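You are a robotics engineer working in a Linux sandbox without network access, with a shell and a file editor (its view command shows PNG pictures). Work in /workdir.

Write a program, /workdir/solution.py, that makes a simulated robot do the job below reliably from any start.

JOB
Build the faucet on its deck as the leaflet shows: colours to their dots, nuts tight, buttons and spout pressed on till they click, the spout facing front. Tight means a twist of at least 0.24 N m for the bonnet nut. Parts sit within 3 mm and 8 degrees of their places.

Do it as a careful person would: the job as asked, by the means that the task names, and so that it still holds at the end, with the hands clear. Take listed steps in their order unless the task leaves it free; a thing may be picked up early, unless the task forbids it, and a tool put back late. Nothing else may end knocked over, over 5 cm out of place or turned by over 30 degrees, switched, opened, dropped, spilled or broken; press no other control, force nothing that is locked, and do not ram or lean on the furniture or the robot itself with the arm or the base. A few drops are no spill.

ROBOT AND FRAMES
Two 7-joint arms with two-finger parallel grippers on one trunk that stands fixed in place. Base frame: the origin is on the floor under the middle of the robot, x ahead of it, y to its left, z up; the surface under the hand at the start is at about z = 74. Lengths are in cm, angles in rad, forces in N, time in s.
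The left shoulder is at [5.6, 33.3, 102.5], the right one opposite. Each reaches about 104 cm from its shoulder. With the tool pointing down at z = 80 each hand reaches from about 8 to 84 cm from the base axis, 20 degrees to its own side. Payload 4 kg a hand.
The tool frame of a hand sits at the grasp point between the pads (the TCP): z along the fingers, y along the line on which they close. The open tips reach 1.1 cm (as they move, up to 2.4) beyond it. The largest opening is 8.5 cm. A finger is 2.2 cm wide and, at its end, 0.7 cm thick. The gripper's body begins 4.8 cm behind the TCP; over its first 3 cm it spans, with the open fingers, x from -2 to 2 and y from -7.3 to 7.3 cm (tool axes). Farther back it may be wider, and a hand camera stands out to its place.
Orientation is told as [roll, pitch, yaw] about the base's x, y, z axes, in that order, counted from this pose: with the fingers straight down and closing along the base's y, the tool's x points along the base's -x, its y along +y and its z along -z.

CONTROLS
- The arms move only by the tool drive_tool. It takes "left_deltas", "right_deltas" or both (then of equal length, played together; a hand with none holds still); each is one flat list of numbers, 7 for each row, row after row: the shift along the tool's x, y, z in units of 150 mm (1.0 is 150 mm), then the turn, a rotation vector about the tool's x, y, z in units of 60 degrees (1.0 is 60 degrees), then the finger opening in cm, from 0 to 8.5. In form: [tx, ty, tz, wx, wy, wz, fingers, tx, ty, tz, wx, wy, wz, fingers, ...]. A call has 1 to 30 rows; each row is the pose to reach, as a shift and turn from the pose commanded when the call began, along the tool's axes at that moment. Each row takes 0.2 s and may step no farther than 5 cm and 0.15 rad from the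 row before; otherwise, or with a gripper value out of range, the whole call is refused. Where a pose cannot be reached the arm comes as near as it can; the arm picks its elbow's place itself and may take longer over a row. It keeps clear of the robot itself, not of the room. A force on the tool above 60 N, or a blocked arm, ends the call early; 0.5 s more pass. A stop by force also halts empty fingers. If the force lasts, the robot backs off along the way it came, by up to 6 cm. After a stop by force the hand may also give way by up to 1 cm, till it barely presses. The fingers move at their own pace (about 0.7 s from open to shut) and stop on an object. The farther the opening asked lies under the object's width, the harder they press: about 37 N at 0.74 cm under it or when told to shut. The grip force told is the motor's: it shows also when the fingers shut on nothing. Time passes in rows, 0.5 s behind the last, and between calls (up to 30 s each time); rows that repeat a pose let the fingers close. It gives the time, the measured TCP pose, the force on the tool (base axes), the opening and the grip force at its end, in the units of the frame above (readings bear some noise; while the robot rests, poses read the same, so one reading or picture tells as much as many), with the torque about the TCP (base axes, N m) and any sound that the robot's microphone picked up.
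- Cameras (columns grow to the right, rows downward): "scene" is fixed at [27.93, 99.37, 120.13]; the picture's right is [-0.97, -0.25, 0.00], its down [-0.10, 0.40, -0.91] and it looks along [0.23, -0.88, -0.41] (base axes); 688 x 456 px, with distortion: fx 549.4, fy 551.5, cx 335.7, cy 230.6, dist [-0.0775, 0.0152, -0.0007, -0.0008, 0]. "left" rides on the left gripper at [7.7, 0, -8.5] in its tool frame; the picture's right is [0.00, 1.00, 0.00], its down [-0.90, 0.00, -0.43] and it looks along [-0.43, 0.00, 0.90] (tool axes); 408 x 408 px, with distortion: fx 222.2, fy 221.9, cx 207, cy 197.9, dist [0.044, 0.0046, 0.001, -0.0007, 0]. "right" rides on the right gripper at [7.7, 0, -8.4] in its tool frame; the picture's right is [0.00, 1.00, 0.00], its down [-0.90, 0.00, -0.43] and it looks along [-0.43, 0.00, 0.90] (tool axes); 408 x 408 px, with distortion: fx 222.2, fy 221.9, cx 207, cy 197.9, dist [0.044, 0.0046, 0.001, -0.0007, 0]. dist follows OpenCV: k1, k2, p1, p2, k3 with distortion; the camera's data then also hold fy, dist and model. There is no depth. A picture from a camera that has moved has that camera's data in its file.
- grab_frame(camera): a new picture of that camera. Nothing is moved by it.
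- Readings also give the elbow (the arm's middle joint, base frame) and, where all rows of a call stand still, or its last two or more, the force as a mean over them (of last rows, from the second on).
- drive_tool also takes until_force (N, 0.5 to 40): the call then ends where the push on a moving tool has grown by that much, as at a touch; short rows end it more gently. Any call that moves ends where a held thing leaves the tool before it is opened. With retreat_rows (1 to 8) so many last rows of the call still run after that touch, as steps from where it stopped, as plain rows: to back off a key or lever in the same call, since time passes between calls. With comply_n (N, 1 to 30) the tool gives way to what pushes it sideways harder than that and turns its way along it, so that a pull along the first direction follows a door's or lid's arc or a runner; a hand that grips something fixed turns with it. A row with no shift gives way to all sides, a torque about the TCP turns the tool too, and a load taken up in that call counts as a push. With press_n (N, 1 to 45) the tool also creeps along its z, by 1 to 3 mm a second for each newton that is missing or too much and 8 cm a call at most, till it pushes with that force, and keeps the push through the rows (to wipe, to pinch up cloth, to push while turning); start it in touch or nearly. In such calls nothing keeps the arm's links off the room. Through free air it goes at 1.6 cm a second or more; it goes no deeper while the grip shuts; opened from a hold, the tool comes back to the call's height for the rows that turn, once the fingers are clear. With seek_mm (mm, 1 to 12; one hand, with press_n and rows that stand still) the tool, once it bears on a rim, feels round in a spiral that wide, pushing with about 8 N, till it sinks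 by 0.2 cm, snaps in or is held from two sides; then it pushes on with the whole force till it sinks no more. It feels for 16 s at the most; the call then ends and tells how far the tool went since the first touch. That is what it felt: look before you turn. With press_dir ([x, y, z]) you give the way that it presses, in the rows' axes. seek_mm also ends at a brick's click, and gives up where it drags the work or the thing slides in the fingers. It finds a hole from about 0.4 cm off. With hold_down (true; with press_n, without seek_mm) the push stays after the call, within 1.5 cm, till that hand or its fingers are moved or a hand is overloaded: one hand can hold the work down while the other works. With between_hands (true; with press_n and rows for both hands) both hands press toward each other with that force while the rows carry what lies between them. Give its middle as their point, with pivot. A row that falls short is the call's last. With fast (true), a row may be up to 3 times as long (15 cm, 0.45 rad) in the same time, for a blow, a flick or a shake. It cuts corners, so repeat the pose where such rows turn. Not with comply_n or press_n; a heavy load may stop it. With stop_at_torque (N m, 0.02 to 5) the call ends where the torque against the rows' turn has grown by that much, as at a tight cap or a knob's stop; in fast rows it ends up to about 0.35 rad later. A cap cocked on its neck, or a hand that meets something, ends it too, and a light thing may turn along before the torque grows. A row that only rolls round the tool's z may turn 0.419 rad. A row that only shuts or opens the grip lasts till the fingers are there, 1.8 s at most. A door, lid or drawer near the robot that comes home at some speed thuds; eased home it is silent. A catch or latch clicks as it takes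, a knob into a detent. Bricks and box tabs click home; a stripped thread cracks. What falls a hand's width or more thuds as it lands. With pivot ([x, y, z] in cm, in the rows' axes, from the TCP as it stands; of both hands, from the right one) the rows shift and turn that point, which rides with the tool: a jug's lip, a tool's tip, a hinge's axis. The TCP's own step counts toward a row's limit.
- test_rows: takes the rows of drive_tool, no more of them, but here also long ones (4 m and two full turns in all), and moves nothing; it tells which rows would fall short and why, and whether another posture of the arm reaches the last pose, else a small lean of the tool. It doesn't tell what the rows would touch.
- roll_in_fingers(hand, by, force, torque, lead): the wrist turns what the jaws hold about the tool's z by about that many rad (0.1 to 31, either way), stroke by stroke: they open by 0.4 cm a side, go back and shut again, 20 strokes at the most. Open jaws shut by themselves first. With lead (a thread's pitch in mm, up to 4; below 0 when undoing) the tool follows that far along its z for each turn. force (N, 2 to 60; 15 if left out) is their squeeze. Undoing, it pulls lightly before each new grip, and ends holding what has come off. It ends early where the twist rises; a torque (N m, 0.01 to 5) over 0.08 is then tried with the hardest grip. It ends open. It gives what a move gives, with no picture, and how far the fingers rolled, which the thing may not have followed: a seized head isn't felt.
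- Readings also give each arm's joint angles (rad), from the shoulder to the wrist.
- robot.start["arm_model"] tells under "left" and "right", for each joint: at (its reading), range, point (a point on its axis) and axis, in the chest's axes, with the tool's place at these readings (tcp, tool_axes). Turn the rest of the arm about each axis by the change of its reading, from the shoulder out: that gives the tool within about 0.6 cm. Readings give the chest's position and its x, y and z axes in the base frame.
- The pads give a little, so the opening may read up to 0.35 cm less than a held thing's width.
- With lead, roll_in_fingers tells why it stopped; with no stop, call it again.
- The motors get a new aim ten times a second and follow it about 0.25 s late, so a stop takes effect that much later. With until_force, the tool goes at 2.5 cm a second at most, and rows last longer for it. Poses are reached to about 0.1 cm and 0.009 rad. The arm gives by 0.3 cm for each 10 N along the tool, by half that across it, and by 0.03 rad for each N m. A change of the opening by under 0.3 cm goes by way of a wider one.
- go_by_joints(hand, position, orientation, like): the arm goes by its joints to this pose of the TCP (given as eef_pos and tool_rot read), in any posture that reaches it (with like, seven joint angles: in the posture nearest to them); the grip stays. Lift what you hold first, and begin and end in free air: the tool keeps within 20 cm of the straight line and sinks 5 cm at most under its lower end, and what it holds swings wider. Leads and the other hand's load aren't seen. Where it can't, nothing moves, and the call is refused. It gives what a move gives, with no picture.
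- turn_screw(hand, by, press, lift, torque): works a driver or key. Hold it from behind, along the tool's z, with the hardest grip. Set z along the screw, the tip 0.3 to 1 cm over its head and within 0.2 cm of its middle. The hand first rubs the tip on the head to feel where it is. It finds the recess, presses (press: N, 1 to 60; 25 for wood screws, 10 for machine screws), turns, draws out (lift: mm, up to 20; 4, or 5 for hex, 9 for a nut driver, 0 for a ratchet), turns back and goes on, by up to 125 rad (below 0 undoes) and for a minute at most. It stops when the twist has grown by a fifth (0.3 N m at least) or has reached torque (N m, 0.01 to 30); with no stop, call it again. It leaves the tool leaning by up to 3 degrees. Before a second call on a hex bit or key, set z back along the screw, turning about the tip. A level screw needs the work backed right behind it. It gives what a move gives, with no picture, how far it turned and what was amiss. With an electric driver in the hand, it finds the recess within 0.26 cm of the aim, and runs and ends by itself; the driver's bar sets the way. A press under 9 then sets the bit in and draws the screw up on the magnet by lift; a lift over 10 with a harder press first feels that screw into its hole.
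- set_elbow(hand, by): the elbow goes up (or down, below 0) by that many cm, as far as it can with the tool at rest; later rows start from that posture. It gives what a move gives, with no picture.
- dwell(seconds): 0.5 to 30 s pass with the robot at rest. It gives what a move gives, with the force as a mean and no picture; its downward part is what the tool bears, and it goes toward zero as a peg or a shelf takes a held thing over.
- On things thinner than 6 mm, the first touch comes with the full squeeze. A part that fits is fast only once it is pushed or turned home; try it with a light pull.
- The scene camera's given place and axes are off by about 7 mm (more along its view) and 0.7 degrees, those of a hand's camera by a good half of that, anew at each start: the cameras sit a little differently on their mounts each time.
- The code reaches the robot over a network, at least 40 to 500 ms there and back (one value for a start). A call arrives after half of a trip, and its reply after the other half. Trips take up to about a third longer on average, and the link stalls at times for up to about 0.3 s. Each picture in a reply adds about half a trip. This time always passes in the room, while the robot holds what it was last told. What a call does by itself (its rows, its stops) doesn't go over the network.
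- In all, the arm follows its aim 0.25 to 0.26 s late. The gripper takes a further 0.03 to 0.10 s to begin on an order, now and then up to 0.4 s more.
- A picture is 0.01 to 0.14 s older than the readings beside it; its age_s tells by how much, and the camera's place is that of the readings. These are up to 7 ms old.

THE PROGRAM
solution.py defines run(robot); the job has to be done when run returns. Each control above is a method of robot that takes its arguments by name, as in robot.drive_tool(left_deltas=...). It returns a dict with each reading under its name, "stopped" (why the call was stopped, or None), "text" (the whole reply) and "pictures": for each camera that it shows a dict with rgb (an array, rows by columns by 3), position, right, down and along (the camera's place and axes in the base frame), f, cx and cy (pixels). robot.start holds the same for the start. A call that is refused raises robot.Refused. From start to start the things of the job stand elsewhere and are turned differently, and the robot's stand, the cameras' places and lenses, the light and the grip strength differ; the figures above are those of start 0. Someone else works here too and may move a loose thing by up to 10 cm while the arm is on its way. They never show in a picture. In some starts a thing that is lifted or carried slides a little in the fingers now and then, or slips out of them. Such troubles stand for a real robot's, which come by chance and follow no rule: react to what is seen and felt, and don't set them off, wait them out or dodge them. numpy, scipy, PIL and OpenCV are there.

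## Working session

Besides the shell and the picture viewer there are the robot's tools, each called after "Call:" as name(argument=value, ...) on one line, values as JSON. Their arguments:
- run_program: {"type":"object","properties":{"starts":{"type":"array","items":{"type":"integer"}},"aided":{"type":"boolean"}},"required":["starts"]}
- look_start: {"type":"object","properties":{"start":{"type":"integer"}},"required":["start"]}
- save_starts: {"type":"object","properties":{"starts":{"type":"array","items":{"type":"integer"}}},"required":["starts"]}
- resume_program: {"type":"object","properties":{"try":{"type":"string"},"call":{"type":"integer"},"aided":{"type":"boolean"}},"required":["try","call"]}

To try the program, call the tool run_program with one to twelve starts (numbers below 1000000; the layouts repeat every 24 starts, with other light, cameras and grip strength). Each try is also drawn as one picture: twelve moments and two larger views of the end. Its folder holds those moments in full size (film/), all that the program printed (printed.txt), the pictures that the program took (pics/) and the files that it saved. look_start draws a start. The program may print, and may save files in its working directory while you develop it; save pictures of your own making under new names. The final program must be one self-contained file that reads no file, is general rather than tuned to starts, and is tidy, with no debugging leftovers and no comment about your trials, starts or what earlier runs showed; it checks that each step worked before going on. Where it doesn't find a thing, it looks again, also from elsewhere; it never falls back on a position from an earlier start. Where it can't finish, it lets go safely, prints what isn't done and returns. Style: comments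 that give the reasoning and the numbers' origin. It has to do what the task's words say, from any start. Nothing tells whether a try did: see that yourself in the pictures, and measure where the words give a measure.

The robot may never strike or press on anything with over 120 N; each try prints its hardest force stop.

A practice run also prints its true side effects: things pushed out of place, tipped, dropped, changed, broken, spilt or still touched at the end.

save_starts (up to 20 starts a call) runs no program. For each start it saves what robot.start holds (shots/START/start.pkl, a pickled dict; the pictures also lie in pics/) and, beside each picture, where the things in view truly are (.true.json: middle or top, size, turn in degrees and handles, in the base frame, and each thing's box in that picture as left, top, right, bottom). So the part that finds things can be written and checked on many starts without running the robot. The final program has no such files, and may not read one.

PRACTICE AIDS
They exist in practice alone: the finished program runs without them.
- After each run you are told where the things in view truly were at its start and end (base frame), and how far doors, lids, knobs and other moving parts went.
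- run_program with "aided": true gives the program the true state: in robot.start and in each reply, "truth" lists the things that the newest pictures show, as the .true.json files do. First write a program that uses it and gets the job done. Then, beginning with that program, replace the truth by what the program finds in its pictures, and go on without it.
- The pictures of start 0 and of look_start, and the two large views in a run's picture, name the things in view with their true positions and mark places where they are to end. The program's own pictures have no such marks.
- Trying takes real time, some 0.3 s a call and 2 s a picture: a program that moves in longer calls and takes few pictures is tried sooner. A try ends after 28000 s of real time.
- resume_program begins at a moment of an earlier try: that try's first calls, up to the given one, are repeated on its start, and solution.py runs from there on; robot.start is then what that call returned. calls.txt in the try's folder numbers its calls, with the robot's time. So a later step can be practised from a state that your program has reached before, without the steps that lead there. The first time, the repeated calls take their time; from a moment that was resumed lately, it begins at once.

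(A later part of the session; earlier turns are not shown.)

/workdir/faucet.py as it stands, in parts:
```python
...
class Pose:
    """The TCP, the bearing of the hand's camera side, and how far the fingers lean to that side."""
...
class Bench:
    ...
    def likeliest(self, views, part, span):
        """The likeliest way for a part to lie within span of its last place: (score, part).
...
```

```bash
cd /workdir; cat > ds.sh <<'E'
for d in runs/$1*; do echo == $d; grep -v "  \. \|held \|stock\|rejected\|leaflet\| sight \| edges \|calibration\|missing" $d/log.txt | sed 's/array//g; s/np.float64//g; s/Pose(pos=(//g; s/), bearing=(\(-\?[0-9]\.[0-9][0-9]\?\)[0-9]*)/ b\1/g; s/, tilt=(\?\(-\?[0-9]\.[0-9][0-9]\?\)[0-9]*)*/ t\1/g; s/\(likeliest.*\)\[((\([0-9.]*\)), (\(\[[^]]*\]\)), (\([0-9.]*\))).*/\1 \2 \3 \4/' | cut -c1-${2:-170}; done
E
sh ds.sh 021_start22
```

```text
== runs/021_start22
 100.8 #47 spout [ 55.4 -41.4  74. ] 0.2974233333270408 (([ 58.03, -42.7 ,  75.1 ]), (2.886935315317216), ([-0.07,  0.02,  1.  ]))
 149.5 #65 plan gasket [72.   12.74 75.4 ] left 1.0 [71.81, 12.8 , 77.32] b-0.30 t0.12 [57.42, 15.78, 79.64] b-0.58 t0.12
 184.7 #73 grip gasket 5.08 37.7 [0.02 0.03 0.02] -0.3 0.12
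 196.4 #80 insert gasket 0.28 [ 0.02 -0.03] 
 200.8 #84 after gasket dz -0.21 q 0.61 [0.02 0.01] q 0.60 true [(([-0.  , -0.03, -0.  ]), 0, -111.0)]
 200.8 #85 !STEP ok gasket at the left valve 51 s
 200.8 #85 plan red cartridge [71.93 27.24 74.  ] left 0.73 [71.93, 27.24, 81.03] b-0.09 t0.0 [57.5 , 15.73, 85.28] b-0.32 t0.0
 214.3 #93 grip red cartridge 0.84 37.8 [0.04 0.01 0.05] -0.09 0.0
 217.7 #95 !DROP red cartridge [57.46 15.75 82.78]
 217.7 #95 PRINT red cartridge at the left valve: the part left the fingers
 229.5 #103 likeliest red cartridge 20 strange  0.7 [66.38, 21.46, 75.04] 1.76
 266.1 #115 likeliest red cartridge 2 strange  0.76 [66.38, 21.44, 75.04] 1.76
 266.1 #115 !found red cartridge [66.38 21.44 75.04] lean 101 true [(([ 0.02, -0.04,  0.06]), 101)]
 266.1 #115 plan red cartridge [62.97 20.53 75.74] left 10.41 [68.4 , 21.97, 76.52] b0.25 t0.04 [46.42, 17.45, 77.5 ] b-0.37 t0.36
 285.6 #122 grip red cartridge 0.79 37.9 [ 0.03  0.01 -0.04] 0.26 0.04999999999999993
 289.8 #125 PRINT red cartridge at the left valve: the part left the fingers
 301.7 #133 likeliest red cartridge 20 strange  0.72 [69.46, 21.81, 75.04] 1.76
 339.3 #145 likeliest red cartridge 2 strange  0.7 [69.43, 21.87, 75.04] 1.76
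 339.3 #145 !found red cartridge [69.43 21.87 75.04] lean 101 true [(([0.07, 0.03, 0.16]), 95)]
 339.3 #145 plan red cartridge [66.   21.01 75.74] left 10.1 [70.26, 22.08, 76.52] b0.24 t-0.05 [39.3 , 11.81, 77.12] b-0.56 t0.26
 358.9 #153 grip red cartridge 1.45 37.7 [ 0.07 -0.05 -0.04] 0.24 -0.0500000000000001
 395.5 #169 likeliest red cartridge 20 strange  0.72 [39.49, 11.69, 75.04] 1.76
 432.6 #181 likeliest red cartridge 2 strange  0.77 [39.47, 11.66, 75.04] 1.76
 432.6 #181 !found red cartridge [39.47 11.66 75.04] lean 101 true [(([ 0.03,  0.04, -0.04]), 100)]
 432.6 #181 plan red cartridge [36.51 13.59 75.74] left 9.89 [40.2 , 11.19, 76.52] b-0.57 t-0.05 [36.31, 14.81, 77.12] b-0.54 t0.26
 450.3 #187 grip red cartridge 1.44 37.6 [0.01 0.03 0.06] -0.58 -0.0500000000000001
 452.6 #189 PRINT red cartridge at the left valve: the part left the fingers
 463.2 #197 likeliest red cartridge 20 strange  0.72 [39.47, 11.87, 75.04] 1.76
 498.6 #209 likeliest red cartridge 2 strange  0.77 [39.47, 11.81, 75.04] 1.76
 498.6 #209 !found red cartridge [39.47 11.81 75.04] lean 101 true [(([ 0.03, -0.01, -0.04]), 100)]
 498.6 #209 plan red cartridge [36.56 13.8  75.74] left 10.02 [40.43, 11.15, 76.87] b-0.60 t0.14 [39.45, 11.71, 77.54] b-0.56 t0.46
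 518.0 #216 grip red cartridge 0.82 37.8 [ 0.01 -0.03  0.01] -0.6 0.1499999999999999
 556.7 #233 likeliest red cartridge 20 strange  0.66 [39.04, 12.15, 75.04] 1.76
 594.4 #245 likeliest red cartridge 2 strange  0.66 [39.03, 12.16, 75.04] 1.76
 594.4 #245 !found red cartridge [39.03 12.16 75.04] lean 101 true [(([ 0.17, -0.06,  0.26]), 90)]
 594.4 #245 plan red cartridge [36.02 14.01 75.74] left 10.01 [40.01, 11.56, 76.87] b-0.55 t0.14 [39.45, 11.71, 77.54] b-0.56 t0.46
 611.1 #251 grip red cartridge 0.81 37.6 [ 0.04  0.04 -0.07] -0.56 0.1499999999999999
 648.2 #268 likeliest red cartridge 20 strange  0.66 [39.18, 11.92, 75.04] 1.76
 685.3 #280 likeliest red cartridge 2 strange  0.65 [39.19, 11.9 , 75.04] 1.76
 685.3 #280 !found red cartridge [39.19 11.9  75.04] lean 101 true [(([ 0.11, -0.1 ,  0.26]), 90)]
 685.3 #280 plan red cartridge [36.17 13.73 75.74] left 10.02 [40.17, 11.3 , 76.87] b-0.54 t0.14 [39.45, 11.71, 77.54] b-0.56 t0.46
 708.4 #290 grip red cartridge 0.8 37.7 [-0.02  0.04 -0.1 ] -0.57 0.1499999999999999
 746.7 #307 likeliest red cartridge 20 strange  0.66 [39.31, 11.89, 75.04] 1.76
 783.9 #319 likeliest red cartridge 2 strange  0.66 [39.32, 11.85, 75.04] 1.76
 783.9 #319 !found red cartridge [39.32 11.85 75.04] lean 101 true [(([ 0.08, -0.05,  0.26]), 90)]
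 783.9 #319 plan red cartridge [36.3  13.69 75.74] left 10.02 [40.3 , 11.26, 76.87] b-0.54 t0.14 [39.45, 11.71, 77.54] b-0.56 t0.46
 801.1 #325 grip red cartridge 0.82 38.2 [0.03 0.03 0.  ] -0.57 0.1499999999999999
 839.8 #342 likeliest red cartridge 20 strange  0.65 [39.42, 11.84, 75.51] 1.41
 877.4 #354 likeliest red cartridge 2 strange  0.65 [39.24, 11.95, 75.04] 1.76
 877.4 #354 !found red cartridge [39.24 11.95 75.04] lean 101 true [(([ 0.06, -0.05,  0.26]), 90)]
 877.4 #354 plan red cartridge [36.22 13.78 75.74] left 10.02 [40.22, 11.35, 76.87] b-0.54 t0.14 [39.45, 11.71, 77.54] b-0.56 t0.46
 898.1 #363 grip red cartridge 0.8 38.1 [ 0.02  0.   -0.02] -0.56 0.1499999999999999
 936.3 #380 likeliest red cartridge 20 strange  0.71 [39.38, 11.89, 75.51] 1.41
 973.2 #392 likeliest red cartridge 2 strange  0.74 [39.35, 11.9 , 75.51] 1.41
 973.2 #392 !found red cartridge [39.35 11.9  75.51] lean 80 true [(([-0.05, -0.  , -0.01]), 81)]
 973.2 #392 plan red cartridge [36.35 13.8  74.92] right 3.49 [40.76, 11.01, 76.97] b-0.56 t-0.15 [35.69, 14.51, 79.58] b1.00 t1.15
 985.9 #393 PRINT red cartridge at the left valve: the left arm refused a move (it found no way there; nothing moved)
 985.9 #393 !STEP FAILED red cartridge at the left valve 10 attempts at the red cartridge at the left valve failed
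 991.3 #394 plan bonnet nut [60.63 37.84 74.  ] left 0.57 [60.63, 37.84, 76.6 ] b0.08 t0.0 [57.5 , 15.73, 82.75] b-0.32 t0.0
1004.8 #402 grip bonnet nut 3.61 38.1 [-0.01 -0.04  0.02] 0.08 0.0
1007.9 #404 !DROP bonnet nut [58.25 20.17 83.06]
1007.9 #404 PRINT bonnet nut at the left valve: the part left the fingers
1018.9 #412 likeliest bonnet nut 20 strange  0.85 [61.58, 27.59, 75.52] 0.57
1057.6 #424 likeliest bonnet nut 2 strange  0.82 [61.54, 27.54, 75.59] 0.6
1057.6 #424 !found bonnet nut [61.54 27.54 75.59] lean 34 true [(([ 0.06, -0.04,  0.01]), 34)]
1057.6 #424 plan bonnet nut [61.88 27.26 74.93] left 3.13 [61.25, 27.79, 76.62] b-0.69 t0.34 [45.26, 20.92, 75.87] b-0.30 t-0.24
1076.5 #430 grip bonnet nut 3.46 38.0 [ 0.03  0.   -0.  ] -0.68 0.34999999999999987
1105.7 #445 likeliest bonnet nut 20 strange  1.08 [45.11, 21.13, 74.8 ] 0.0
1139.9 #457 likeliest bonnet nut 2 strange  1.06 [45.1 , 21.09, 74.8 ] 0.0
1139.9 #457 !found bonnet nut [45.1  21.09 74.8 ] lean 0 true [(([0.  , 0.01, 0.  ]), 0)]
1139.9 #457 !ready, not mounted bonnet nut
1139.9 #457 !STEP ok bonnet nut at the left valve 149 s
1139.9 #457 plan valve cover [39.78 27.04 74.  ] left 0.48 [39.78, 27.04, 78.17] b-0.18 t0.0 [57.5 , 15.73, 81.97] b-0.32 t0.0
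1160.1 #466 grip valve cover 4.54 37.6 [ 0.03  0.02 -0.01] -0.18 0.0
1163.5 #468 !DROP valve cover [57.45 15.83 83.05]
1163.5 #468 PRINT valve cover at the left valve: the part left the fingers
1174.2 #476 likeliest valve cover 20 strange  0.46 [50.31, 27.  , 76.93] 0.22
1208.1 #488 likeliest valve cover 2 strange  0.41 [50.18, 27.01, 76.35] 0.0
1208.1 #488 !found valve cover [50.18 27.01 76.35] lean 0 true [(([0.22, 0.29, 0.05]), 95)]
1208.1 #488 !ready, not mounted valve cover
1208.1 #488 !STEP ok valve cover at the left valve 68 s
1208.1 #488 plan cross handle [ 41.9  -29.77  74.  ] right 1.25 [ 41.72, -29.69,  76.74] b-0.39 t0.12 [57.36, 15.59, 85.24] b0.78 t0.12
1239.5 #497 grip cross handle 3.27 38.1 [0.03 0.04 0.09] -0.4 0.12
1242.0 #499 !DROP cross handle [ 46.4  -16.69  79.7 ]
1242.0 #499 PRINT cross handle at the left valve: the part left the fingers
1253.2 #507 likeliest cross handle 20 strange  0.71 [ 42.49, -32.03,  75.  ] 0.0
1281.6 #517 likeliest cross handle 2 strange  0.75 [ 42.47, -32.04,  75.  ] 0.0
1281.6 #517 !found cross handle [ 42.47 -32.04  75.  ] lean 0 true [(([0.03, 0.04, 0.  ]), 0)]
1281.6 #517 !ready, not mounted cross handle
1281.6 #517 !STEP ok cross handle at the left valve 74 s
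1281.6 #517 plan red index button [79.39 44.58 74.  ] left 1.32 [78.95, 44.52, 76.86] b0.15 t0.24 [57.08, 15.87, 87.36] b-0.32 t0.24
1313.5 #526 grip red index button 1.88 37.6 [-0.01  0.04  0.02] 0.15 0.24
1316.3 #528 !DROP red index button [69.85 31.9  81.3 ]
1316.3 #528 PRINT red index button at the left valve: the part left the fingers
1327.2 #536 likeliest red index button 20 strange  0.9 [73.9 , 37.08, 74.67] 0.0
1359.0 #548 likeliest red index button 2 strange  0.89 [73.88, 37.08, 74.67] 0.0
1359.0 #548 !found red index button [73.88 37.08 74.67] lean 0 true [(([ 0.02, -0.08,  0.03]), 0)]
1359.0 #548 !ready, not mounted red index button
1359.0 #548 !STEP ok red index button at the left valve 77 s
1359.0 #548 plan swivel bush [ 88.88 -27.58  74.  ] right 2.47 [ 88.23, -27.81,  77.01] b0.33 t0.5 [56.95,  5.12, 81.21] b0.64 t0.5
1381.7 #556 grip swivel bush 2.77 37.7 [0.01 0.03 0.04] 0.33 0.5
1385.4 #558 !DROP swivel bush [ 73.19 -11.01  85.87]
1385.4 #558 PRINT swivel bush at the middle post: the part left the fingers
1396.0 #566 likeliest swivel bush 20 strange  1.02 [ 72.67, -14.13,  75.  ] 0.0
1431.5 #578 likeliest swivel bush 2 grey  0.31 [ 72.68, -14.19,  75.  ] 0.0
1431.5 #578 PRINT swivel bush at the middle post: a close look does not show the swivel bush
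1443.3 #586 likeliest swivel bush 20 strange  1.05 [ 66.69, -11.13,  75.  ] 0.0
1474.6 #598 likeliest swivel bush 2 strange  1.03 [ 66.71, -11.14,  75.  ] 0.0
1474.6 #598 !found swivel bush [ 66.71 -11.14  75.  ] lean 0 true [(([-0.01, -0.06,  0.  ]), 0)]
1474.6 #598 !ready, not mounted swivel bush
1474.6 #598 !STEP ok swivel bush at the middle post 116 s
1474.6 #598 plan spout flange [ 72.15 -34.78  74.  ] right 0.67 [ 72.15, -34.78,  76.23] b-0.02 t0.0 [57.5 ,  5.53, 80.03] b0.64 t0.0
1490.9 #604 grip spout flange 5.12 37.6 [0.04 0.01 0.08] -0.02 0.0
1494.4 #606 !DROP spout flange [ 63.63 -11.52  79.85]
1494.4 #606 PRINT spout flange at the middle post: the part left the fingers
1505.8 #614 likeliest spout flange 20 strange  0.72 [ 65.94, -17.2 ,  75.59] 0.45
1549.6 #626 likeliest spout flange 2 strange  0.68 [ 65.94, -17.17,  75.62] 0.41
1549.6 #626 !found spout flange [ 65.94 -17.17  75.62] lean 23 true [(([-0.04, -0.03, -0.02]), 23)]
1549.6 #626 plan spout flange [ 66.2  -17.27  74.97] right 4.13 [ 66.53, -17.41,  76.98] b-0.37 t0.04 [ 37.06, -20.57,  75.69] b0.38 t-0.36
1575.2 #632 grip spout flange 5.02 37.9 [0.05 0.02 0.02] -0.43 0.04999999999999993
1606.7 #647 likeliest spout flange 20 strange  0.87 [ 36.11, -20.97,  74.7 ] 0.0
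1632.2 #657 likeliest spout flange 2 strange  0.86 [ 36.1 , -20.95,  74.7 ] 0.0
1632.2 #657 !found spout flange [ 36.1  -20.95  74.7 ] lean 0 true [(([0.  , 0.05, 0.  ]), 0)]
1632.2 #657 !ready, not mounted spout flange
1632.2 #657 !STEP ok spout flange at the middle post 158 s
1632.2 #657 plan spout [ 57.84 -42.95  75.1 ] right 0.97 [ 57.84, -42.95,  85.42] b-0.24 t0.0 [57.5 ,  5.53, 90.52] b-0.00 t0.0
1658.2 #666 grip spout 1.81 37.7 [ 0.01 -0.02 -0.  ] -0.25 0.0
1663.1 #669 !DROP spout [ 57.79 -29.15  81.15]
1663.1 #669 PRINT spout at the middle post: the part left the fingers
1676.9 #677 likeliest spout 20 strange  0.75 [ 52.68, -22.51,  75.08] 1.57
1728.8 #689 likeliest spout 2 strange  0.72 [ 52.57, -22.48,  75.16] 1.63
1728.8 #689 !found spout [ 52.57 -22.48  75.16] lean 93 true [(([-16.47,   1.58,  -0.46]), 0)]
1728.8 #689 PRINT spout at the middle post: there is no way to grip the spout
1767.1 #697 likeliest spout 20 strange  0.77 [ 52.64, -22.47,  75.13] 1.61
1819.6 #709 likeliest spout 2 strange  0.71 [ 52.57, -22.48,  75.15] 1.62
1819.6 #709 !found spout [ 52.57 -22.48  75.15] lean 92 true [(([-16.47,   1.58,  -0.45]), 0)]
1819.6 #709 PRINT spout at the middle post: there is no way to grip the spout
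1857.2 #717 likeliest spout 20 strange  0.77 [ 52.66, -22.48,  75.13] 1.59
1909.8 #729 likeliest spout 2 strange  0.73 [ 52.63, -22.49,  75.12] 1.6
1909.8 #729 !found spout [ 52.63 -22.49  75.12] lean 91 true [(([-16.53,   1.59,  -0.42]), 0)]
1909.8 #729 PRINT spout at the middle post: there is no way to grip the spout
1946.1 #737 likeliest spout 20 strange  0.77 [ 52.6 , -22.46,  75.13] 1.63
1999.5 #749 likeliest spout 2 strange  0.71 [ 52.55, -22.46,  75.14] 1.63
1999.5 #749 !found spout [ 52.55 -22.46  75.14] lean 93 true [(([-16.45,   1.56,  -0.44]), 0)]
1999.5 #749 PRINT spout at the middle post: there is no way to grip the spout
2034.5 #757 likeliest spout 20 strange  0.77 [ 52.65, -22.49,  75.15] 1.6
2087.4 #769 likeliest spout 2 strange  0.71 [ 52.56, -22.46,  75.16] 1.63
2087.4 #769 !found spout [ 52.56 -22.46  75.16] lean 93 true [(([-16.46,   1.56,  -0.46]), 0)]
2087.4 #769 PRINT spout at the middle post: there is no way to grip the spout
2126.1 #777 likeliest spout 20 strange  0.76 [ 52.6 , -22.45,  75.12] 1.62
2178.4 #789 likeliest spout 2 strange  0.71 [ 52.58, -22.47,  75.13] 1.63
2178.4 #789 !found spout [ 52.58 -22.47  75.13] lean 93 true [(([-16.48,   1.57,  -0.43]), 0)]
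2178.4 #789 PRINT spout at the middle post: there is no way to grip the spout
2213.8 #797 likeliest spout 20 strange  0.77 [ 52.59, -22.46,  75.1 ] 1.62
2265.7 #809 likeliest spout 2 strange  0.7 [ 52.59, -22.45,  75.2 ] 1.63
2265.7 #809 !found spout [ 52.59 -22.45  75.2 ] lean 93 true [(([-16.49,   1.55,  -0.5 ]), 0)]
2265.7 #809 PRINT spout at the middle post: there is no way to grip the spout
2300.4 #817 likeliest spout 20 strange  0.77 [ 52.55, -22.47,  75.15] 1.64
2352.1 #829 likeliest spout 2 strange  0.7 [ 52.56, -22.44,  75.15] 1.64
2352.1 #829 !found spout [ 52.56 -22.44  75.15] lean 93 true [(([-16.46,   1.54,  -0.45]), 0)]
2352.1 #829 PRINT spout at the middle post: there is no way to grip the spout
2389.3 #837 likeliest spout 20 strange  0.76 [ 52.61, -22.48,  75.06] 1.61
2440.8 #849 likeliest spout 2 strange  0.71 [ 52.56, -22.46,  75.13] 1.63
2440.8 #849 !found spout [ 52.56 -22.46  75.13] lean 93 true [(([-16.46,   1.56,  -0.43]), 0)]
2440.8 #849 PRINT spout at the middle post: there is no way to grip the spout
2440.8 #849 !STEP FAILED spout at the middle post 10 attempts at the spout at the middle post failed
2474.1 #851 plan sprayer collar [ 45.06 -19.29  74.  ] right 0.51 [ 45.06, -19.29,  78.18] b0.34 t0.0 [ 57.49, -13.27,  79.78] b0.36 t0.0
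2479.7 #853 plan sprayer collar [ 43.58 -17.63  74.  ] right 0.63 [ 43.58, -17.63,  78.18] b1.17 t0.0 [ 57.49, -13.27,  79.78] b0.36 t0.0
2494.3 #863 grip sprayer collar 4.21 38.0 [-0.02  0.05 -0.06] 1.18 0.0
2497.0 #865 !DROP sprayer collar [ 55.51 -13.89  79.95]
2497.0 #865 PRINT sprayer collar at the sprayer hole: the part left the fingers
2508.0 #873 likeliest sprayer collar 20 strange  0.77 [ 48.12, -12.91,  75.82] 1.18
2539.4 #884 likeliest sprayer collar 2 strange  0.75 [ 48.16, -12.94,  75.82] 1.18
2539.4 #884 !found sprayer collar [ 48.16 -12.94  75.82] lean 67 true [(([ 0.04, -0.06,  0.08]), 69)]
2539.4 #884 PRINT sprayer collar at the sprayer hole: there is no way to grip the sprayer collar
2561.2 #892 likeliest sprayer collar 20 strange  0.75 [ 48.14, -12.91,  75.82] 1.18
2599.2 #903 likeliest sprayer collar 2 strange  0.75 [ 48.17, -12.93,  75.82] 1.18
2599.2 #903 !found sprayer collar [ 48.17 -12.93  75.82] lean 67 true [(([ 0.03, -0.07,  0.08]), 69)]
2599.2 #903 PRINT sprayer collar at the sprayer hole: there is no way to grip the sprayer collar
2620.6 #911 likeliest sprayer collar 20 strange  0.75 [ 48.15, -12.92,  75.82] 1.18
2657.3 #922 likeliest sprayer collar 2 strange  0.75 [ 48.14, -12.95,  75.82] 1.18
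2657.3 #922 !found sprayer collar [ 48.14 -12.95  75.82] lean 67 true [(([ 0.06, -0.05,  0.08]), 69)]
2657.3 #922 PRINT sprayer collar at the sprayer hole: there is no way to grip the sprayer collar
2678.7 #930 likeliest sprayer collar 20 strange  0.76 [ 48.12, -12.91,  75.82] 1.18
2712.6 #941 likeliest sprayer collar 2 strange  0.75 [ 48.15, -12.97,  75.82] 1.18
2712.6 #941 !found sprayer collar [ 48.15 -12.97  75.82] lean 67 true [(([ 0.05, -0.03,  0.08]), 69)]
2712.6 #941 PRINT sprayer collar at the sprayer hole: there is no way to grip the sprayer collar
2733.8 #949 likeliest sprayer collar 20 strange  0.75 [ 48.14, -12.92,  75.82] 1.18
2770.7 #960 likeliest sprayer collar 2 strange  0.74 [ 48.15, -12.95,  75.82] 1.18
2770.7 #960 !found sprayer collar [ 48.15 -12.95  75.82] lean 67 true [(([ 0.05, -0.05,  0.08]), 69)]
2770.7 #960 PRINT sprayer collar at the sprayer hole: there is no way to grip the sprayer collar
2792.4 #968 likeliest sprayer collar 20 strange  0.76 [ 48.12, -12.91,  75.82] 1.18
2829.3 #979 likeliest sprayer collar 2 strange  0.76 [ 48.15, -12.95,  75.82] 1.18
2829.3 #979 !found sprayer collar [ 48.15 -12.95  75.82] lean 67 true [(([ 0.05, -0.05,  0.08]), 69)]
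2829.3 #979 PRINT sprayer collar at the sprayer hole: there is no way to grip the sprayer collar
2851.2 #987 likeliest sprayer collar 20 strange  0.75 [ 48.12, -12.91,  75.82] 1.18
2889.3 #998 likeliest sprayer collar 2 strange  0.75 [ 48.16, -12.94,  75.82] 1.18
2889.3 #998 !found sprayer collar [ 48.16 -12.94  75.82] lean 67 true [(([ 0.04, -0.06,  0.08]), 69)]
2889.3 #998 PRINT sprayer collar at the sprayer hole: there is no way to grip the sprayer collar
2910.8 #1006 likeliest sprayer collar 20 strange  0.76 [ 48.13, -12.91,  75.82] 1.18
2946.1 #1017 likeliest sprayer collar 2 strange  0.74 [ 48.14, -12.94,  75.82] 1.18
2946.1 #1017 !found sprayer collar [ 48.14 -12.94  75.82] lean 67 true [(([ 0.06, -0.06,  0.08]), 69)]
2946.1 #1017 PRINT sprayer collar at the sprayer hole: there is no way to grip the sprayer collar
2966.9 #1025 likeliest sprayer collar 20 strange  0.76 [ 48.12, -12.91,  75.82] 1.18
3001.3 #1036 likeliest sprayer collar 2 strange  0.75 [ 48.16, -12.96,  75.82] 1.18
3001.3 #1036 !found sprayer collar [ 48.16 -12.96  75.82] lean 67 true [(([ 0.04, -0.04,  0.08]), 69)]
3001.3 #1036 PRINT sprayer collar at the sprayer hole: there is no way to grip the sprayer collar
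3001.3 #1036 !STEP FAILED sprayer collar at the sprayer hole 10 attempts at the sprayer collar at the sprayer hole failed
3016.6 #1037 plan side sprayer [40.56 -8.98 74.  ] right 0.54 [40.56, -8.98, 84.51] b0.60 t0.0 [ 57.49, -13.27,  86.71] b0.36 t0.0
3030.9 #1044 grip side sprayer 3.46 37.6 [-0.03  0.02  0.02] 0.61 0.0
3033.3 #1046 !DROP side sprayer [ 51.02 -11.82  81.8 ]
3033.3 #1046 PRINT side sprayer at the sprayer hole: the part left the fingers
3045.8 #1054 likeliest side sprayer 20 strange  0.42 [ 54.68, -18.3 ,  76.79] 1.38
3091.7 #1066 likeliest side sprayer 2 strange  0.43 [ 55.2 , -18.88,  75.05] 1.57
3091.7 #1066 !found side sprayer [ 55.2  -18.88  75.05] lean 90 true [(([-7.  , 11.88,  2.15]), 63)]
3091.7 #1066 PRINT side sprayer at the sprayer hole: there is no way to grip the side sprayer
3114.7 #1074 likeliest side sprayer 20 strange  0.48 [ 55.02, -18.44,  76.36] 1.89
3164.2 #1086 likeliest side sprayer 2 strange  0.43 [ 54.88, -18.87,  74.79] 1.5
3164.2 #1086 !found side sprayer [ 54.88 -18.87  74.79] lean 86 true [(([-6.68, 11.87,  2.41]), 63)]
3164.2 #1086 PRINT side sprayer at the sprayer hole: there is no way to grip the side sprayer
3188.3 #1094 likeliest side sprayer 20 strange  0.48 [ 55.05, -18.44,  76.4 ] 1.89
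3236.1 #1106 likeliest side sprayer 2 strange  0.44 [ 55.19, -18.85,  75.05] 1.57
3236.1 #1106 !found side sprayer [ 55.19 -18.85  75.05] lean 90 true [(([-6.99, 11.85,  2.15]), 63)]
3236.1 #1106 PRINT side sprayer at the sprayer hole: there is no way to grip the side sprayer
3258.9 #1114 likeliest side sprayer 20 strange  0.47 [ 54.99, -18.42,  76.34] 1.87
3306.5 #1126 likeliest side sprayer 2 strange  0.44 [ 55.2 , -18.87,  75.05] 1.57
3306.5 #1126 !found side sprayer [ 55.2  -18.87  75.05] lean 90 true [(([-7.  , 11.87,  2.15]), 63)]
3306.5 #1126 PRINT side sprayer at the sprayer hole: there is no way to grip the side sprayer
3330.3 #1134 likeliest side sprayer 20 strange  0.47 [ 55.05, -18.47,  76.31] 1.91
3375.6 #1146 likeliest side sprayer 2 strange  0.45 [ 55.16, -18.84,  75.05] 1.57
3375.6 #1146 !found side sprayer [ 55.16 -18.84  75.05] lean 90 true [(([-6.96, 11.84,  2.15]), 63)]
3375.6 #1146 PRINT side sprayer at the sprayer hole: there is no way to grip the side sprayer
3397.9 #1154 likeliest side sprayer 20 strange  0.48 [ 55.05, -18.47,  76.37] 1.92
3446.4 #1166 likeliest side sprayer 2 strange  0.45 [ 54.8 , -18.84,  75.05] 1.57
3446.4 #1166 !found side sprayer [ 54.8  -18.84  75.05] lean 90 true [(([-6.6 , 11.84,  2.15]), 63)]
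3446.4 #1166 PRINT side sprayer at the sprayer hole: there is no way to grip the side sprayer
3469.9 #1174 likeliest side sprayer 20 strange  0.47 [ 55.02, -18.47,  76.36] 1.9
3516.9 #1186 likeliest side sprayer 2 strange  0.46 [ 54.79, -18.83,  75.05] 1.57
3516.9 #1186 !found side sprayer [ 54.79 -18.83  75.05] lean 90 true [(([-6.59, 11.83,  2.15]), 63)]
3516.9 #1186 PRINT side sprayer at the sprayer hole: there is no way to grip the side sprayer
3540.3 #1194 likeliest side sprayer 20 strange  0.48 [ 55.04, -18.46,  76.37] 1.91
3588.2 #1206 likeliest side sprayer 2 strange  0.45 [ 54.79, -18.83,  75.05] 1.57
3588.2 #1206 !found side sprayer [ 54.79 -18.83  75.05] lean 90 true [(([-6.59, 11.83,  2.15]), 63)]
3588.2 #1206 PRINT side sprayer at the sprayer hole: there is no way to grip the side sprayer
3611.1 #1214 likeliest side sprayer 20 strange  0.47 [ 54.96, -18.43,  76.49] 1.91
3659.5 #1226 likeliest side sprayer 2 strange  0.44 [ 54.87, -18.87,  74.79] 1.5
3659.5 #1226 !found side sprayer [ 54.87 -18.87  74.79] lean 86 true [(([-6.67, 11.87,  2.41]), 63)]
3659.5 #1226 PRINT side sprayer at the sprayer hole: there is no way to grip the side sprayer
3659.5 #1226 !STEP FAILED side sprayer at the sprayer hole 10 attempts at the side sprayer at the sprayer hole failed
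3676.0 #1227 END cpu 1397.7983443490002
```

```bash
cd /workdir && sh ds.sh 021_start23 150 | grep -v "likeliest.* 2 \|ready\|left the fingers" | awk '{k=$0; sub(/^ *[0-9.]+ #[0-9]+ /,"",k); k=substr(k,1,34); if(c[k]++<3)print}'
```

```text
== runs/021_start23
  94.4 #47 spout [ 62.4 -52.6  74. ] 0.20760761741431627 (([ 64.07, -51.98,  75.1 ]), (-3.0176547636901354), ([0.04, 0.01, 1.  ]))
 141.3 #65 plan gasket [ 68.49 -13.04  75.4 ] right 0.71 [ 68.49, -13.04,  77.2 ] b0.57 t0.0 [55.89,  6.62, 79.52] b0.67 t0.0
 168.2 #73 grip gasket 5.17 39.5 [-0.02 -0.05  0.09] 0.57 0.0
 172.8 #76 !DROP gasket [56.    6.55 82.85]
 193.5 #86 likeliest gasket 20 dark  0.67 [59.24,  1.52, 77.6 ] 0.0
 226.6 #97 !found gasket [59.28  1.48 77.6 ] lean 0 true [(([ 0.02,  0.02, -0.  ]), 0)]
 226.6 #97 !STEP ok gasket at the left valve 85 s
 226.6 #97 plan red cartridge [76.23 31.74 74.  ] left 1.09 [76.02, 31.74, 81.15] b-0.02 t0.12 [55.7 ,  6.72, 85.4 ] b-0.48 t0.12
 248.0 #106 grip red cartridge 0.84 39.0 [-0.04  0.03  0.03] -0.02 0.12
 250.9 #108 !DROP red cartridge [63.18 15.42 76.51]
 261.9 #116 likeliest red cartridge 20 strange  0.79 [67.3 , 20.03, 77.6 ] 0.0
 293.7 #128 !found red cartridge [67.35 20.   77.6 ] lean 0 true [(([-0.05,  0.  ,  0.  ]), 0)]
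 293.7 #128 !STEP ok red cartridge at the left valve 67 s
 293.7 #128 plan bonnet nut [65.75 26.89 74.  ] left 0.81 [65.75, 26.89, 76.6 ] b-1.41 t0.0 [55.89,  6.62, 82.75] b-0.48 t0.0
 312.4 #135 grip bonnet nut 3.56 38.8 [ 0.02 -0.01 -0.01] -1.42 0.0
 314.6 #137 !DROP bonnet nut [61.58 18.84 82.85]
 325.3 #145 likeliest bonnet nut 20 strange  0.82 [60.92, 19.97, 74.8 ] 0.0
 364.5 #157 !found bonnet nut [60.93 19.96 74.8 ] lean 0 true [(([-0.03,  0.04,  0.  ]), 180)]
 364.5 #157 !STEP ok bonnet nut at the left valve 71 s
 364.5 #157 plan valve cover [57.76 43.37 74.  ] left 0.57 [57.76, 43.37, 78.17] b0.19 t0.0 [55.89,  6.62, 81.97] b-0.48 t0.0
 385.7 #164 grip valve cover 4.54 38.3 [-0.01 -0.01 -0.08] 0.19 0.0
 388.1 #166 !DROP valve cover [56.92 29.39 78.99]
 398.4 #174 likeliest valve cover 20 strange  0.68 [57.39, 35.41, 76.35] 0.0
 431.7 #186 !found valve cover [57.36 35.34 76.35] lean 0 true [(([ 0.14,  0.06, -0.05]), 0)]
 431.7 #186 !STEP ok valve cover at the left valve 67 s
 431.7 #186 plan cross handle [ 71.23 -40.01  74.  ] right 0.72 [ 71.23, -40.01,  76.63] b-0.37 t0.0 [55.89,  6.62, 85.13] b0.70 t0.0
 462.3 #198 grip cross handle 3.24 37.9 [ 0.01  0.04 -0.01] -0.39 0.0
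 465.0 #200 !DROP cross handle [ 65.27 -22.35  79.43]
 475.5 #208 likeliest cross handle 20 strange  0.64 [ 65.73, -28.34,  75.  ] 0.0
 519.9 #220 !found cross handle [ 65.69 -28.31  75.  ] lean 0 true [(([0.01, 0.01, 0.  ]), 0)]
 519.9 #220 PRINT cross handle at the left valve: the cross handle cannot be reached
 547.2 #228 likeliest cross handle 20 strange  0.63 [ 65.71, -28.34,  75.  ] 0.0
 594.4 #240 !found cross handle [ 65.69 -28.32  75.  ] lean 0 true [(([0.01, 0.02, 0.  ]), 0)]
 594.4 #240 PRINT cross handle at the left valve: the cross handle cannot be reached
 618.9 #248 likeliest cross handle 20 strange  0.62 [ 65.71, -28.32,  75.  ] 0.0
 665.5 #260 !found cross handle [ 65.69 -28.31  75.  ] lean 0 true [(([0.01, 0.01, 0.  ]), 0)]
 665.5 #260 PRINT cross handle at the left valve: the cross handle cannot be reached
 738.0 #280 !found cross handle [ 65.68 -28.31  75.  ] lean 0 true [(([0.02, 0.01, 0.  ]), 0)]
 808.9 #300 !found cross handle [ 65.7  -28.32  75.  ] lean 0 true [(([0.  , 0.02, 0.  ]), 0)]
 881.4 #320 !found cross handle [ 65.7 -28.3  75. ] lean 0 true [(([0., 0., 0.]), 0)]
 952.7 #340 !found cross handle [ 65.67 -28.33  75.  ] lean 0 true [(([0.03, 0.03, 0.  ]), 0)]
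1021.1 #360 !found cross handle [ 65.69 -28.32  75.  ] lean 0 true [(([0.01, 0.02, 0.  ]), 0)]
1093.0 #380 !found cross handle [ 65.67 -28.3   75.  ] lean 0 true [(([ 0.03, -0.  ,  0.  ]), 0)]
1093.0 #380 !STEP FAILED cross handle at the left valve 10 attempts at the cross handle at the left valve failed
1117.1 #382 plan red index button [67.45 37.57 74.  ] left 0.63 [67.45, 37.57, 76.67] b0.06 t0.0 [55.89,  6.62, 87.17] b-0.48 t0.0
1128.9 #389 grip red index button 1.87 38.9 [-0.04  0.01 -0.  ] 0.07 0.0
1131.2 #391 !DROP red index button [62.78 25.38 78.28]
1141.7 #399 likeliest red index button 20 strange  0.88 [64.53, 31.73, 74.67] 0.0
1174.4 #411 !found red index button [64.54 31.72 74.67] lean 0 true [(([-0.04, -0.02,  0.03]), 0)]
1174.4 #411 !STEP ok red index button at the left valve 57 s
1174.4 #411 plan swivel bush [ 50.09 -58.68  74.  ] right 0.64 [ 50.09, -58.68,  76.78] b0.00 t0.0 [55.02, -3.54, 80.98] b0.54 t0.0
1195.6 #422 grip swivel bush 2.79 38.8 [-0.07  0.   -0.02] 0.01 0.0
1198.9 #424 !DROP swivel bush [ 52.04 -35.95  84.8 ]
1208.9 #432 likeliest swivel bush 20 strange  0.89 [ 46.66, -42.12,  75.  ] 0.0
1229.5 #441 !found swivel bush [ 46.66 -42.1   75.  ] lean 0 true [(([0.04, 0.  , 0.  ]), 180)]
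1229.5 #441 PRINT swivel bush at the middle post: the swivel bush cannot be reached
1250.6 #449 likeliest swivel bush 20 strange  0.79 [ 46.66, -42.09,  75.  ] 0.0
1270.2 #458 !found swivel bush [ 46.67 -42.08  75.  ] lean 0 true [(([ 0.03, -0.02,  0.  ]), 180)]
1270.2 #458 PRINT swivel bush at the middle post: the swivel bush cannot be reached
1290.1 #466 likeliest swivel bush 20 strange  0.8 [ 46.66, -42.1 ,  75.  ] 0.0
1309.5 #475 !found swivel bush [ 46.67 -42.1   75.  ] lean 0 true [(([ 0.03, -0.  ,  0.  ]), 180)]
1309.5 #475 PRINT swivel bush at the middle post: the swivel bush cannot be reached
1351.6 #492 !found swivel bush [ 46.68 -42.09  75.  ] lean 0 true [(([ 0.02, -0.01,  0.  ]), 180)]
1393.4 #509 !found swivel bush [ 46.66 -42.11  75.  ] lean 0 true [(([0.04, 0.01, 0.  ]), 180)]
1435.8 #526 !found swivel bush [ 46.68 -42.1   75.  ] lean 0 true [(([0.02, 0.  , 0.  ]), 180)]
1478.2 #543 !found swivel bush [ 46.66 -42.08  75.  ] lean 0 true [(([ 0.04, -0.02,  0.  ]), 180)]
1519.2 #560 !found swivel bush [ 46.67 -42.1   75.  ] lean 0 true [(([ 0.03, -0.  ,  0.  ]), 180)]
1560.0 #577 !found swivel bush [ 46.69 -42.1   75.  ] lean 0 true [(([0.01, 0.  , 0.  ]), 180)]
1560.0 #577 !STEP FAILED swivel bush at the middle post 10 attempts at the swivel bush at the middle post failed
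1585.7 #579 plan spout flange [ 61.78 -44.33  74.  ] right 2.02 [ 61.51, -44.1 ,  76.43] b-0.71 t0.24 [54.72, -3.73, 80.23] b0.54 t0.24
1598.6 #585 grip spout flange 5.03 39.0 [-0.02 -0.    0.06] -0.72 0.24
1602.2 #587 !DROP spout flange [ 58.52 -24.05  84.87]
1612.1 #595 likeliest spout flange 20 strange  0.66 [ 54.91, -29.42,  75.41] 0.07
1651.5 #607 !found spout flange [ 54.92 -29.35  74.75] lean 176 true [(([-0.02, -0.05, -0.05]), 180)]
1651.5 #607 plan spout flange [ 54.96 -29.33  75.45] right 12.57 [ 54.93, -29.96,  76.43] b-1.54 t-0.35 [41.55, -1.57, 77.32] b1.29 t1.15
1675.7 #614 grip spout flange 5.05 38.6 [ 0.01 -0.    0.02] -1.55 -0.3500000000000001
1687.4 #617 PRINT spout flange at the middle post: the right arm did not get there (out of reach)
1690.7 #619 PRINT spout flange at the middle post: the right arm did not get there (out of reach)
1694.3 #621 PRINT spout flange at the middle post: the right arm did not get there (out of reach)
1740.1 #642 likeliest spout flange 20 strange  0.48 [44.95,  8.89, 76.6 ] 1.57
1774.7 #654 !found spout flange [44.97  8.85 76.6 ] lean 90 true [(([ 0.03,  0.05, -0.  ]), 90)]
1774.7 #654 plan spout flange [44.29  8.65 76.6 ] left 3.58 [44.9 ,  8.83, 77.46] b0.27 t0.04 [ 38.72, -11.61,  76.13] b-0.93 t1.15
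1797.0 #664 grip spout flange 5.06 38.8 [ 0.08  0.05 -0.03] 0.27 0.04999999999999993
1827.8 #680 likeliest spout flange 20 strange  0.65 [ 39.31, -12.19,  74.7 ] 0.0
1879.4 #694 !found spout flange [ 39.3  -12.23  74.7 ] lean 0 true [(([0.  , 0.03, 0.  ]), 0)]
1879.4 #694 !STEP ok spout flange at the middle post 294 s
1879.4 #694 plan spout [ 64.28 -52.06  75.1 ] right 0.8 [ 64.28, -52.06,  85.42] b0.08 t0.0 [55.02, -3.54, 90.52] b-0.08 t0.0
1903.8 #702 grip spout 1.82 38.5 [0.01 0.   0.09] 0.08 0.0
1908.8 #705 !DROP spout [ 60.3  -31.47  80.94]
1921.1 #713 likeliest spout 20 strange  0.76 [ 57.87, -34.02,  76.17] 1.68
1969.7 #725 !found spout [ 57.47 -33.94  76.6 ] lean 104 true [(([-18.17,  21.74,  -1.9 ]), 0)]
1969.7 #725 plan spout [ 60.14 -41.71  77.5 ] right 11.66 [ 61.76, -34.39,  76.66] b1.35 t-0.05 [ 33.95, -57.79,  77.26] b-0.59 t0.32
1997.1 #729 PRINT spout at the middle post: there is no way to grip the spout
2010.2 #737 likeliest spout 20 strange  0.51 [ 57.1 , -33.78,  76.82] 1.88
2050.7 #745 !found spout [ 57.01 -33.89  76.53] lean 103 true [(([-17.71,  21.69,  -1.83]), 0)]
2050.7 #745 plan spout [ 50.62 -38.58  78.85] right 9.85 [ 53.56, -30.83,  79.07] b1.20 t-0.05 [33.27,  3.4 , 78.92] b0.83 t0.29
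2091.5 #755 grip spout 1.94 38.6 [ 0.08  0.01 -0.05] 1.22 -0.0500000000000001
2134.4 #773 likeliest spout 20 strange  0.77 [36.21, -0.8 , 75.14] 1.63
2192.7 #786 !found spout [36.15 -0.8  75.24] lean 93 true [(([  3.05, -11.3 ,  -0.54]), 0)]
2192.7 #786 plan spout [37.68 -8.9  75.71] right 3.66 [41.  , -0.39, 76.72] b1.19 t-0.45 [ 63.07, -51.67,  84.25] b-0.30 t1.15
2235.7 #794 grip spout 1.8 38.6 [0.01 0.04 0.01] 1.19 -0.45000000000000007
2254.5 #804 insert spout 0.23 [ 0.   -0.07] 
2277.8 #817 likeliest spout 20 strange  0.83 [ 84.76, -50.89,  75.1 ] 1.61
2328.9 #829 !found spout [ 84.64 -50.84  75.21] lean 94 true [(([-45.44,  38.74,  -0.51]), 0)]
2328.9 #829 plan spout [ 87.26 -58.65  75.8 ] right 3.5 [ 80.14, -52.82,  76.3 ] b-0.68 t1.15 [ 63.82, -53.17,  84.24] b-1.95 t-0.49
2361.3 #836 grip spout 1.81 38.5 [ 0.04 -0.01  0.01] -0.69 1.15
2376.6 #844 insert spout 0.29 [-0.03 -0.23] 
2401.0 #857 likeliest spout 20 strange  0.65 [ 63.51, -48.72,  75.79] 1.67
2449.8 #869 !found spout [ 63.44 -48.67  75.78] lean 94 true [(([-24.24,  36.57,  -1.08]), 0)]
2449.8 #869 plan spout [ 56.76 -43.81  75.66] right 11.04 [ 65.19, -44.48,  76.7 ] b-0.07 t-0.05 [ 36.31, -22.52,  78.04] b0.20 t0.15
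2486.2 #877 grip spout 1.79 39.2 [-0.01 -0.03  0.02] -0.1 -0.0500000000000001
2517.6 #893 likeliest spout 20 strange  0.82 [ 35.99, -27.26,  75.09] 1.61
2553.6 #901 !found spout [ 36.13 -27.31  74.64] lean 91 true [(([ 3.07, 15.21,  0.06]), 0)]
2553.6 #901 plan spout [ 28.35 -24.55  74.67] right 4.24 [ 36.84, -22.68,  76.7 ] b0.21 t-0.45 [ 62.16, -51.38,  83.75] b-0.30 t1.14
2591.9 #908 grip spout 1.78 38.9 [ 0.   -0.03  0.01] 0.22 -0.45000000000000007
2608.3 #917 insert spout 0.12 [ 0.08 -0.11] 
2635.0 #930 likeliest spout 20 strange  0.71 [ 66.08, -54.37,  75.8 ] 1.66
2684.1 #942 !found spout [ 66.05 -54.36  75.78] lean 95 true [(([-26.85,  42.26,  -1.08]), 0)]
2684.1 #942 plan spout [ 66.94 -46.15  75.7 ] right 12.51 [ 70.77, -54.25,  77.11] b-1.12 t0.04 [ 36.69, -22.45,  78.57] b0.20 t0.26
2728.6 #952 grip spout 1.96 38.5 [-0.02 -0.05  0.02] -1.12 0.04999999999999993
2762.3 #968 likeliest spout 20 strange  0.82 [ 36.61, -27.05,  75.12] 1.63
2799.0 #976 !found spout [ 36.7  -27.05  74.94] lean 92 true [(([ 2.5 , 14.95, -0.24]), 0)]
2799.0 #976 plan spout [ 28.69 -25.05  75.24] right 3.87 [ 36.96, -22.36,  76.72] b0.31 t-0.55 [ 62.52, -51.5 ,  83.73] b-0.30 t1.06
2838.3 #984 grip spout 1.8 38.6 [-0.01 -0.03 -0.04] 0.33 -0.55
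2854.5 #992 insert spout 0.15 [ 0.13 -0.14] 
2881.0 #1005 likeliest spout 20 strange  0.67 [ 64.52, -53.09,  75.08] 1.61
2930.8 #1017 !found spout [ 64.48 -53.07  75.14] lean 92 true [(([-25.28,  40.97,  -0.44]), 0)]
2930.8 #1017 PRINT spout at the middle post: there is no way to grip the spout
2930.8 #1017 !STEP FAILED spout at the middle post 10 attempts at the spout at the middle post failed
2964.1 #1018 plan sprayer collar [ 65.8  -31.47  74.  ] right 1.35 [ 65.81, -31.66,  78.29] b1.60 t0.12 [ 53.24, -22.32,  79.89] b0.22 t0.12
2976.0 #1025 grip sprayer collar 4.24 38.8 [ 0.03 -0.   -0.  ] 1.6 0.12
2979.5 #1027 !DROP sprayer collar [ 54.53 -23.14  80.06]
2989.6 #1035 likeliest sprayer collar 20 strange  0.62 [ 58.04, -30.48,  76.39] 2.41
3027.2 #1047 !found sprayer collar [ 58.   -30.46  76.4 ] lean 138 true [(([ 0.  , -0.04,  0.1 ]), 140)]
3027.2 #1047 plan sprayer collar [ 58.59 -29.66  77.52] right 10.28 [ 57.48, -31.18,  76.68] b0.94 t0.24 [ 39.11, -20.6 ,  76.96] b-1.84 t-0.55
3048.2 #1053 grip sprayer collar 4.03 39.3 [ 0.02 -0.    0.03] 0.94 0.2499999999999999
3079.6 #1069 likeliest sprayer collar 20 strange  0.78 [ 38.76, -21.81,  75.82] 1.18
3105.1 #1080 !found sprayer collar [ 38.76 -21.79  75.82] lean 67 true [(([-0.06, -0.11,  0.08]), 69)]
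3105.1 #1080 plan sprayer collar [ 38.39 -23.13  75.25] right 2.1 [ 39.02, -20.9 ,  77.21] b1.29 t-0.05 [41.09, -0.18, 76.89] b0.19 t1.12
3124.9 #1088 grip sprayer collar 4.05 38.5 [ 0.04 -0.03  0.01] 1.3 -0.0500000000000001
3129.8 #1091 PRINT sprayer collar at the sprayer hole: the right arm did not get there (out of reach)
3133.3 #1093 PRINT sprayer collar at the sprayer hole: the right arm did not get there (out of reach)
3136.7 #1095 PRINT sprayer collar at the sprayer hole: the right arm did not get there (out of reach)
3177.8 #1114 likeliest sprayer collar 20 strange  0.67 [44.97,  8.96, 75.5 ] 0.0
3212.6 #1126 !found sprayer collar [44.95  8.94 75.5 ] lean 0 true [(([0.05, 0.06, 0.  ]), 0)]
3212.6 #1126 !STEP ok sprayer collar at the sprayer hole 248 s
3212.6 #1126 plan side sprayer [ 43.85 -42.26  74.  ] right 0.49 [ 43.85, -42.26,  84.51] b-0.22 t0.0 [ 53.42, -22.27,  86.71] b0.22 t0.0
3240.0 #1137 grip side sprayer 3.47 38.7 [ 0.03 -0.07 -0.01] -0.23 0.0
3242.6 #1139 !DROP side sprayer [ 49.78 -30.18  78.59]
3253.5 #1147 likeliest side sprayer 20 strange  0.79 [ 40.34, -32.66,  75.49] 1.5
3276.5 #1157 !found side sprayer [ 40.35 -32.65  75.49] lean 86 true [(([ 0.05, -0.05,  0.01]), 87)]
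3276.5 #1157 plan side sprayer [ 41.78 -37.85  75.13] left 2.51 [ 39.21, -28.5 ,  76.16] b-1.30 t1.15 [36.25, -3.3 , 83.74] b-0.87 t-0.35
3313.4 #1168 grip side sprayer 3.42 38.8 [0.   0.02 0.01] -1.3 1.15
3346.4 #1184 likeliest side sprayer 20 strange  0.73 [36.03, -2.89, 79.4 ] 0.0
3369.1 #1196 !found side sprayer [36.02 -2.88 79.4 ] lean 0 true [(([-0.02, -0.02,  0.  ]), 0)]
3369.1 #1196 !STEP ok side sprayer at the sprayer hole 156 s
3384.8 #1198 END cpu 1329.2068771309998
```

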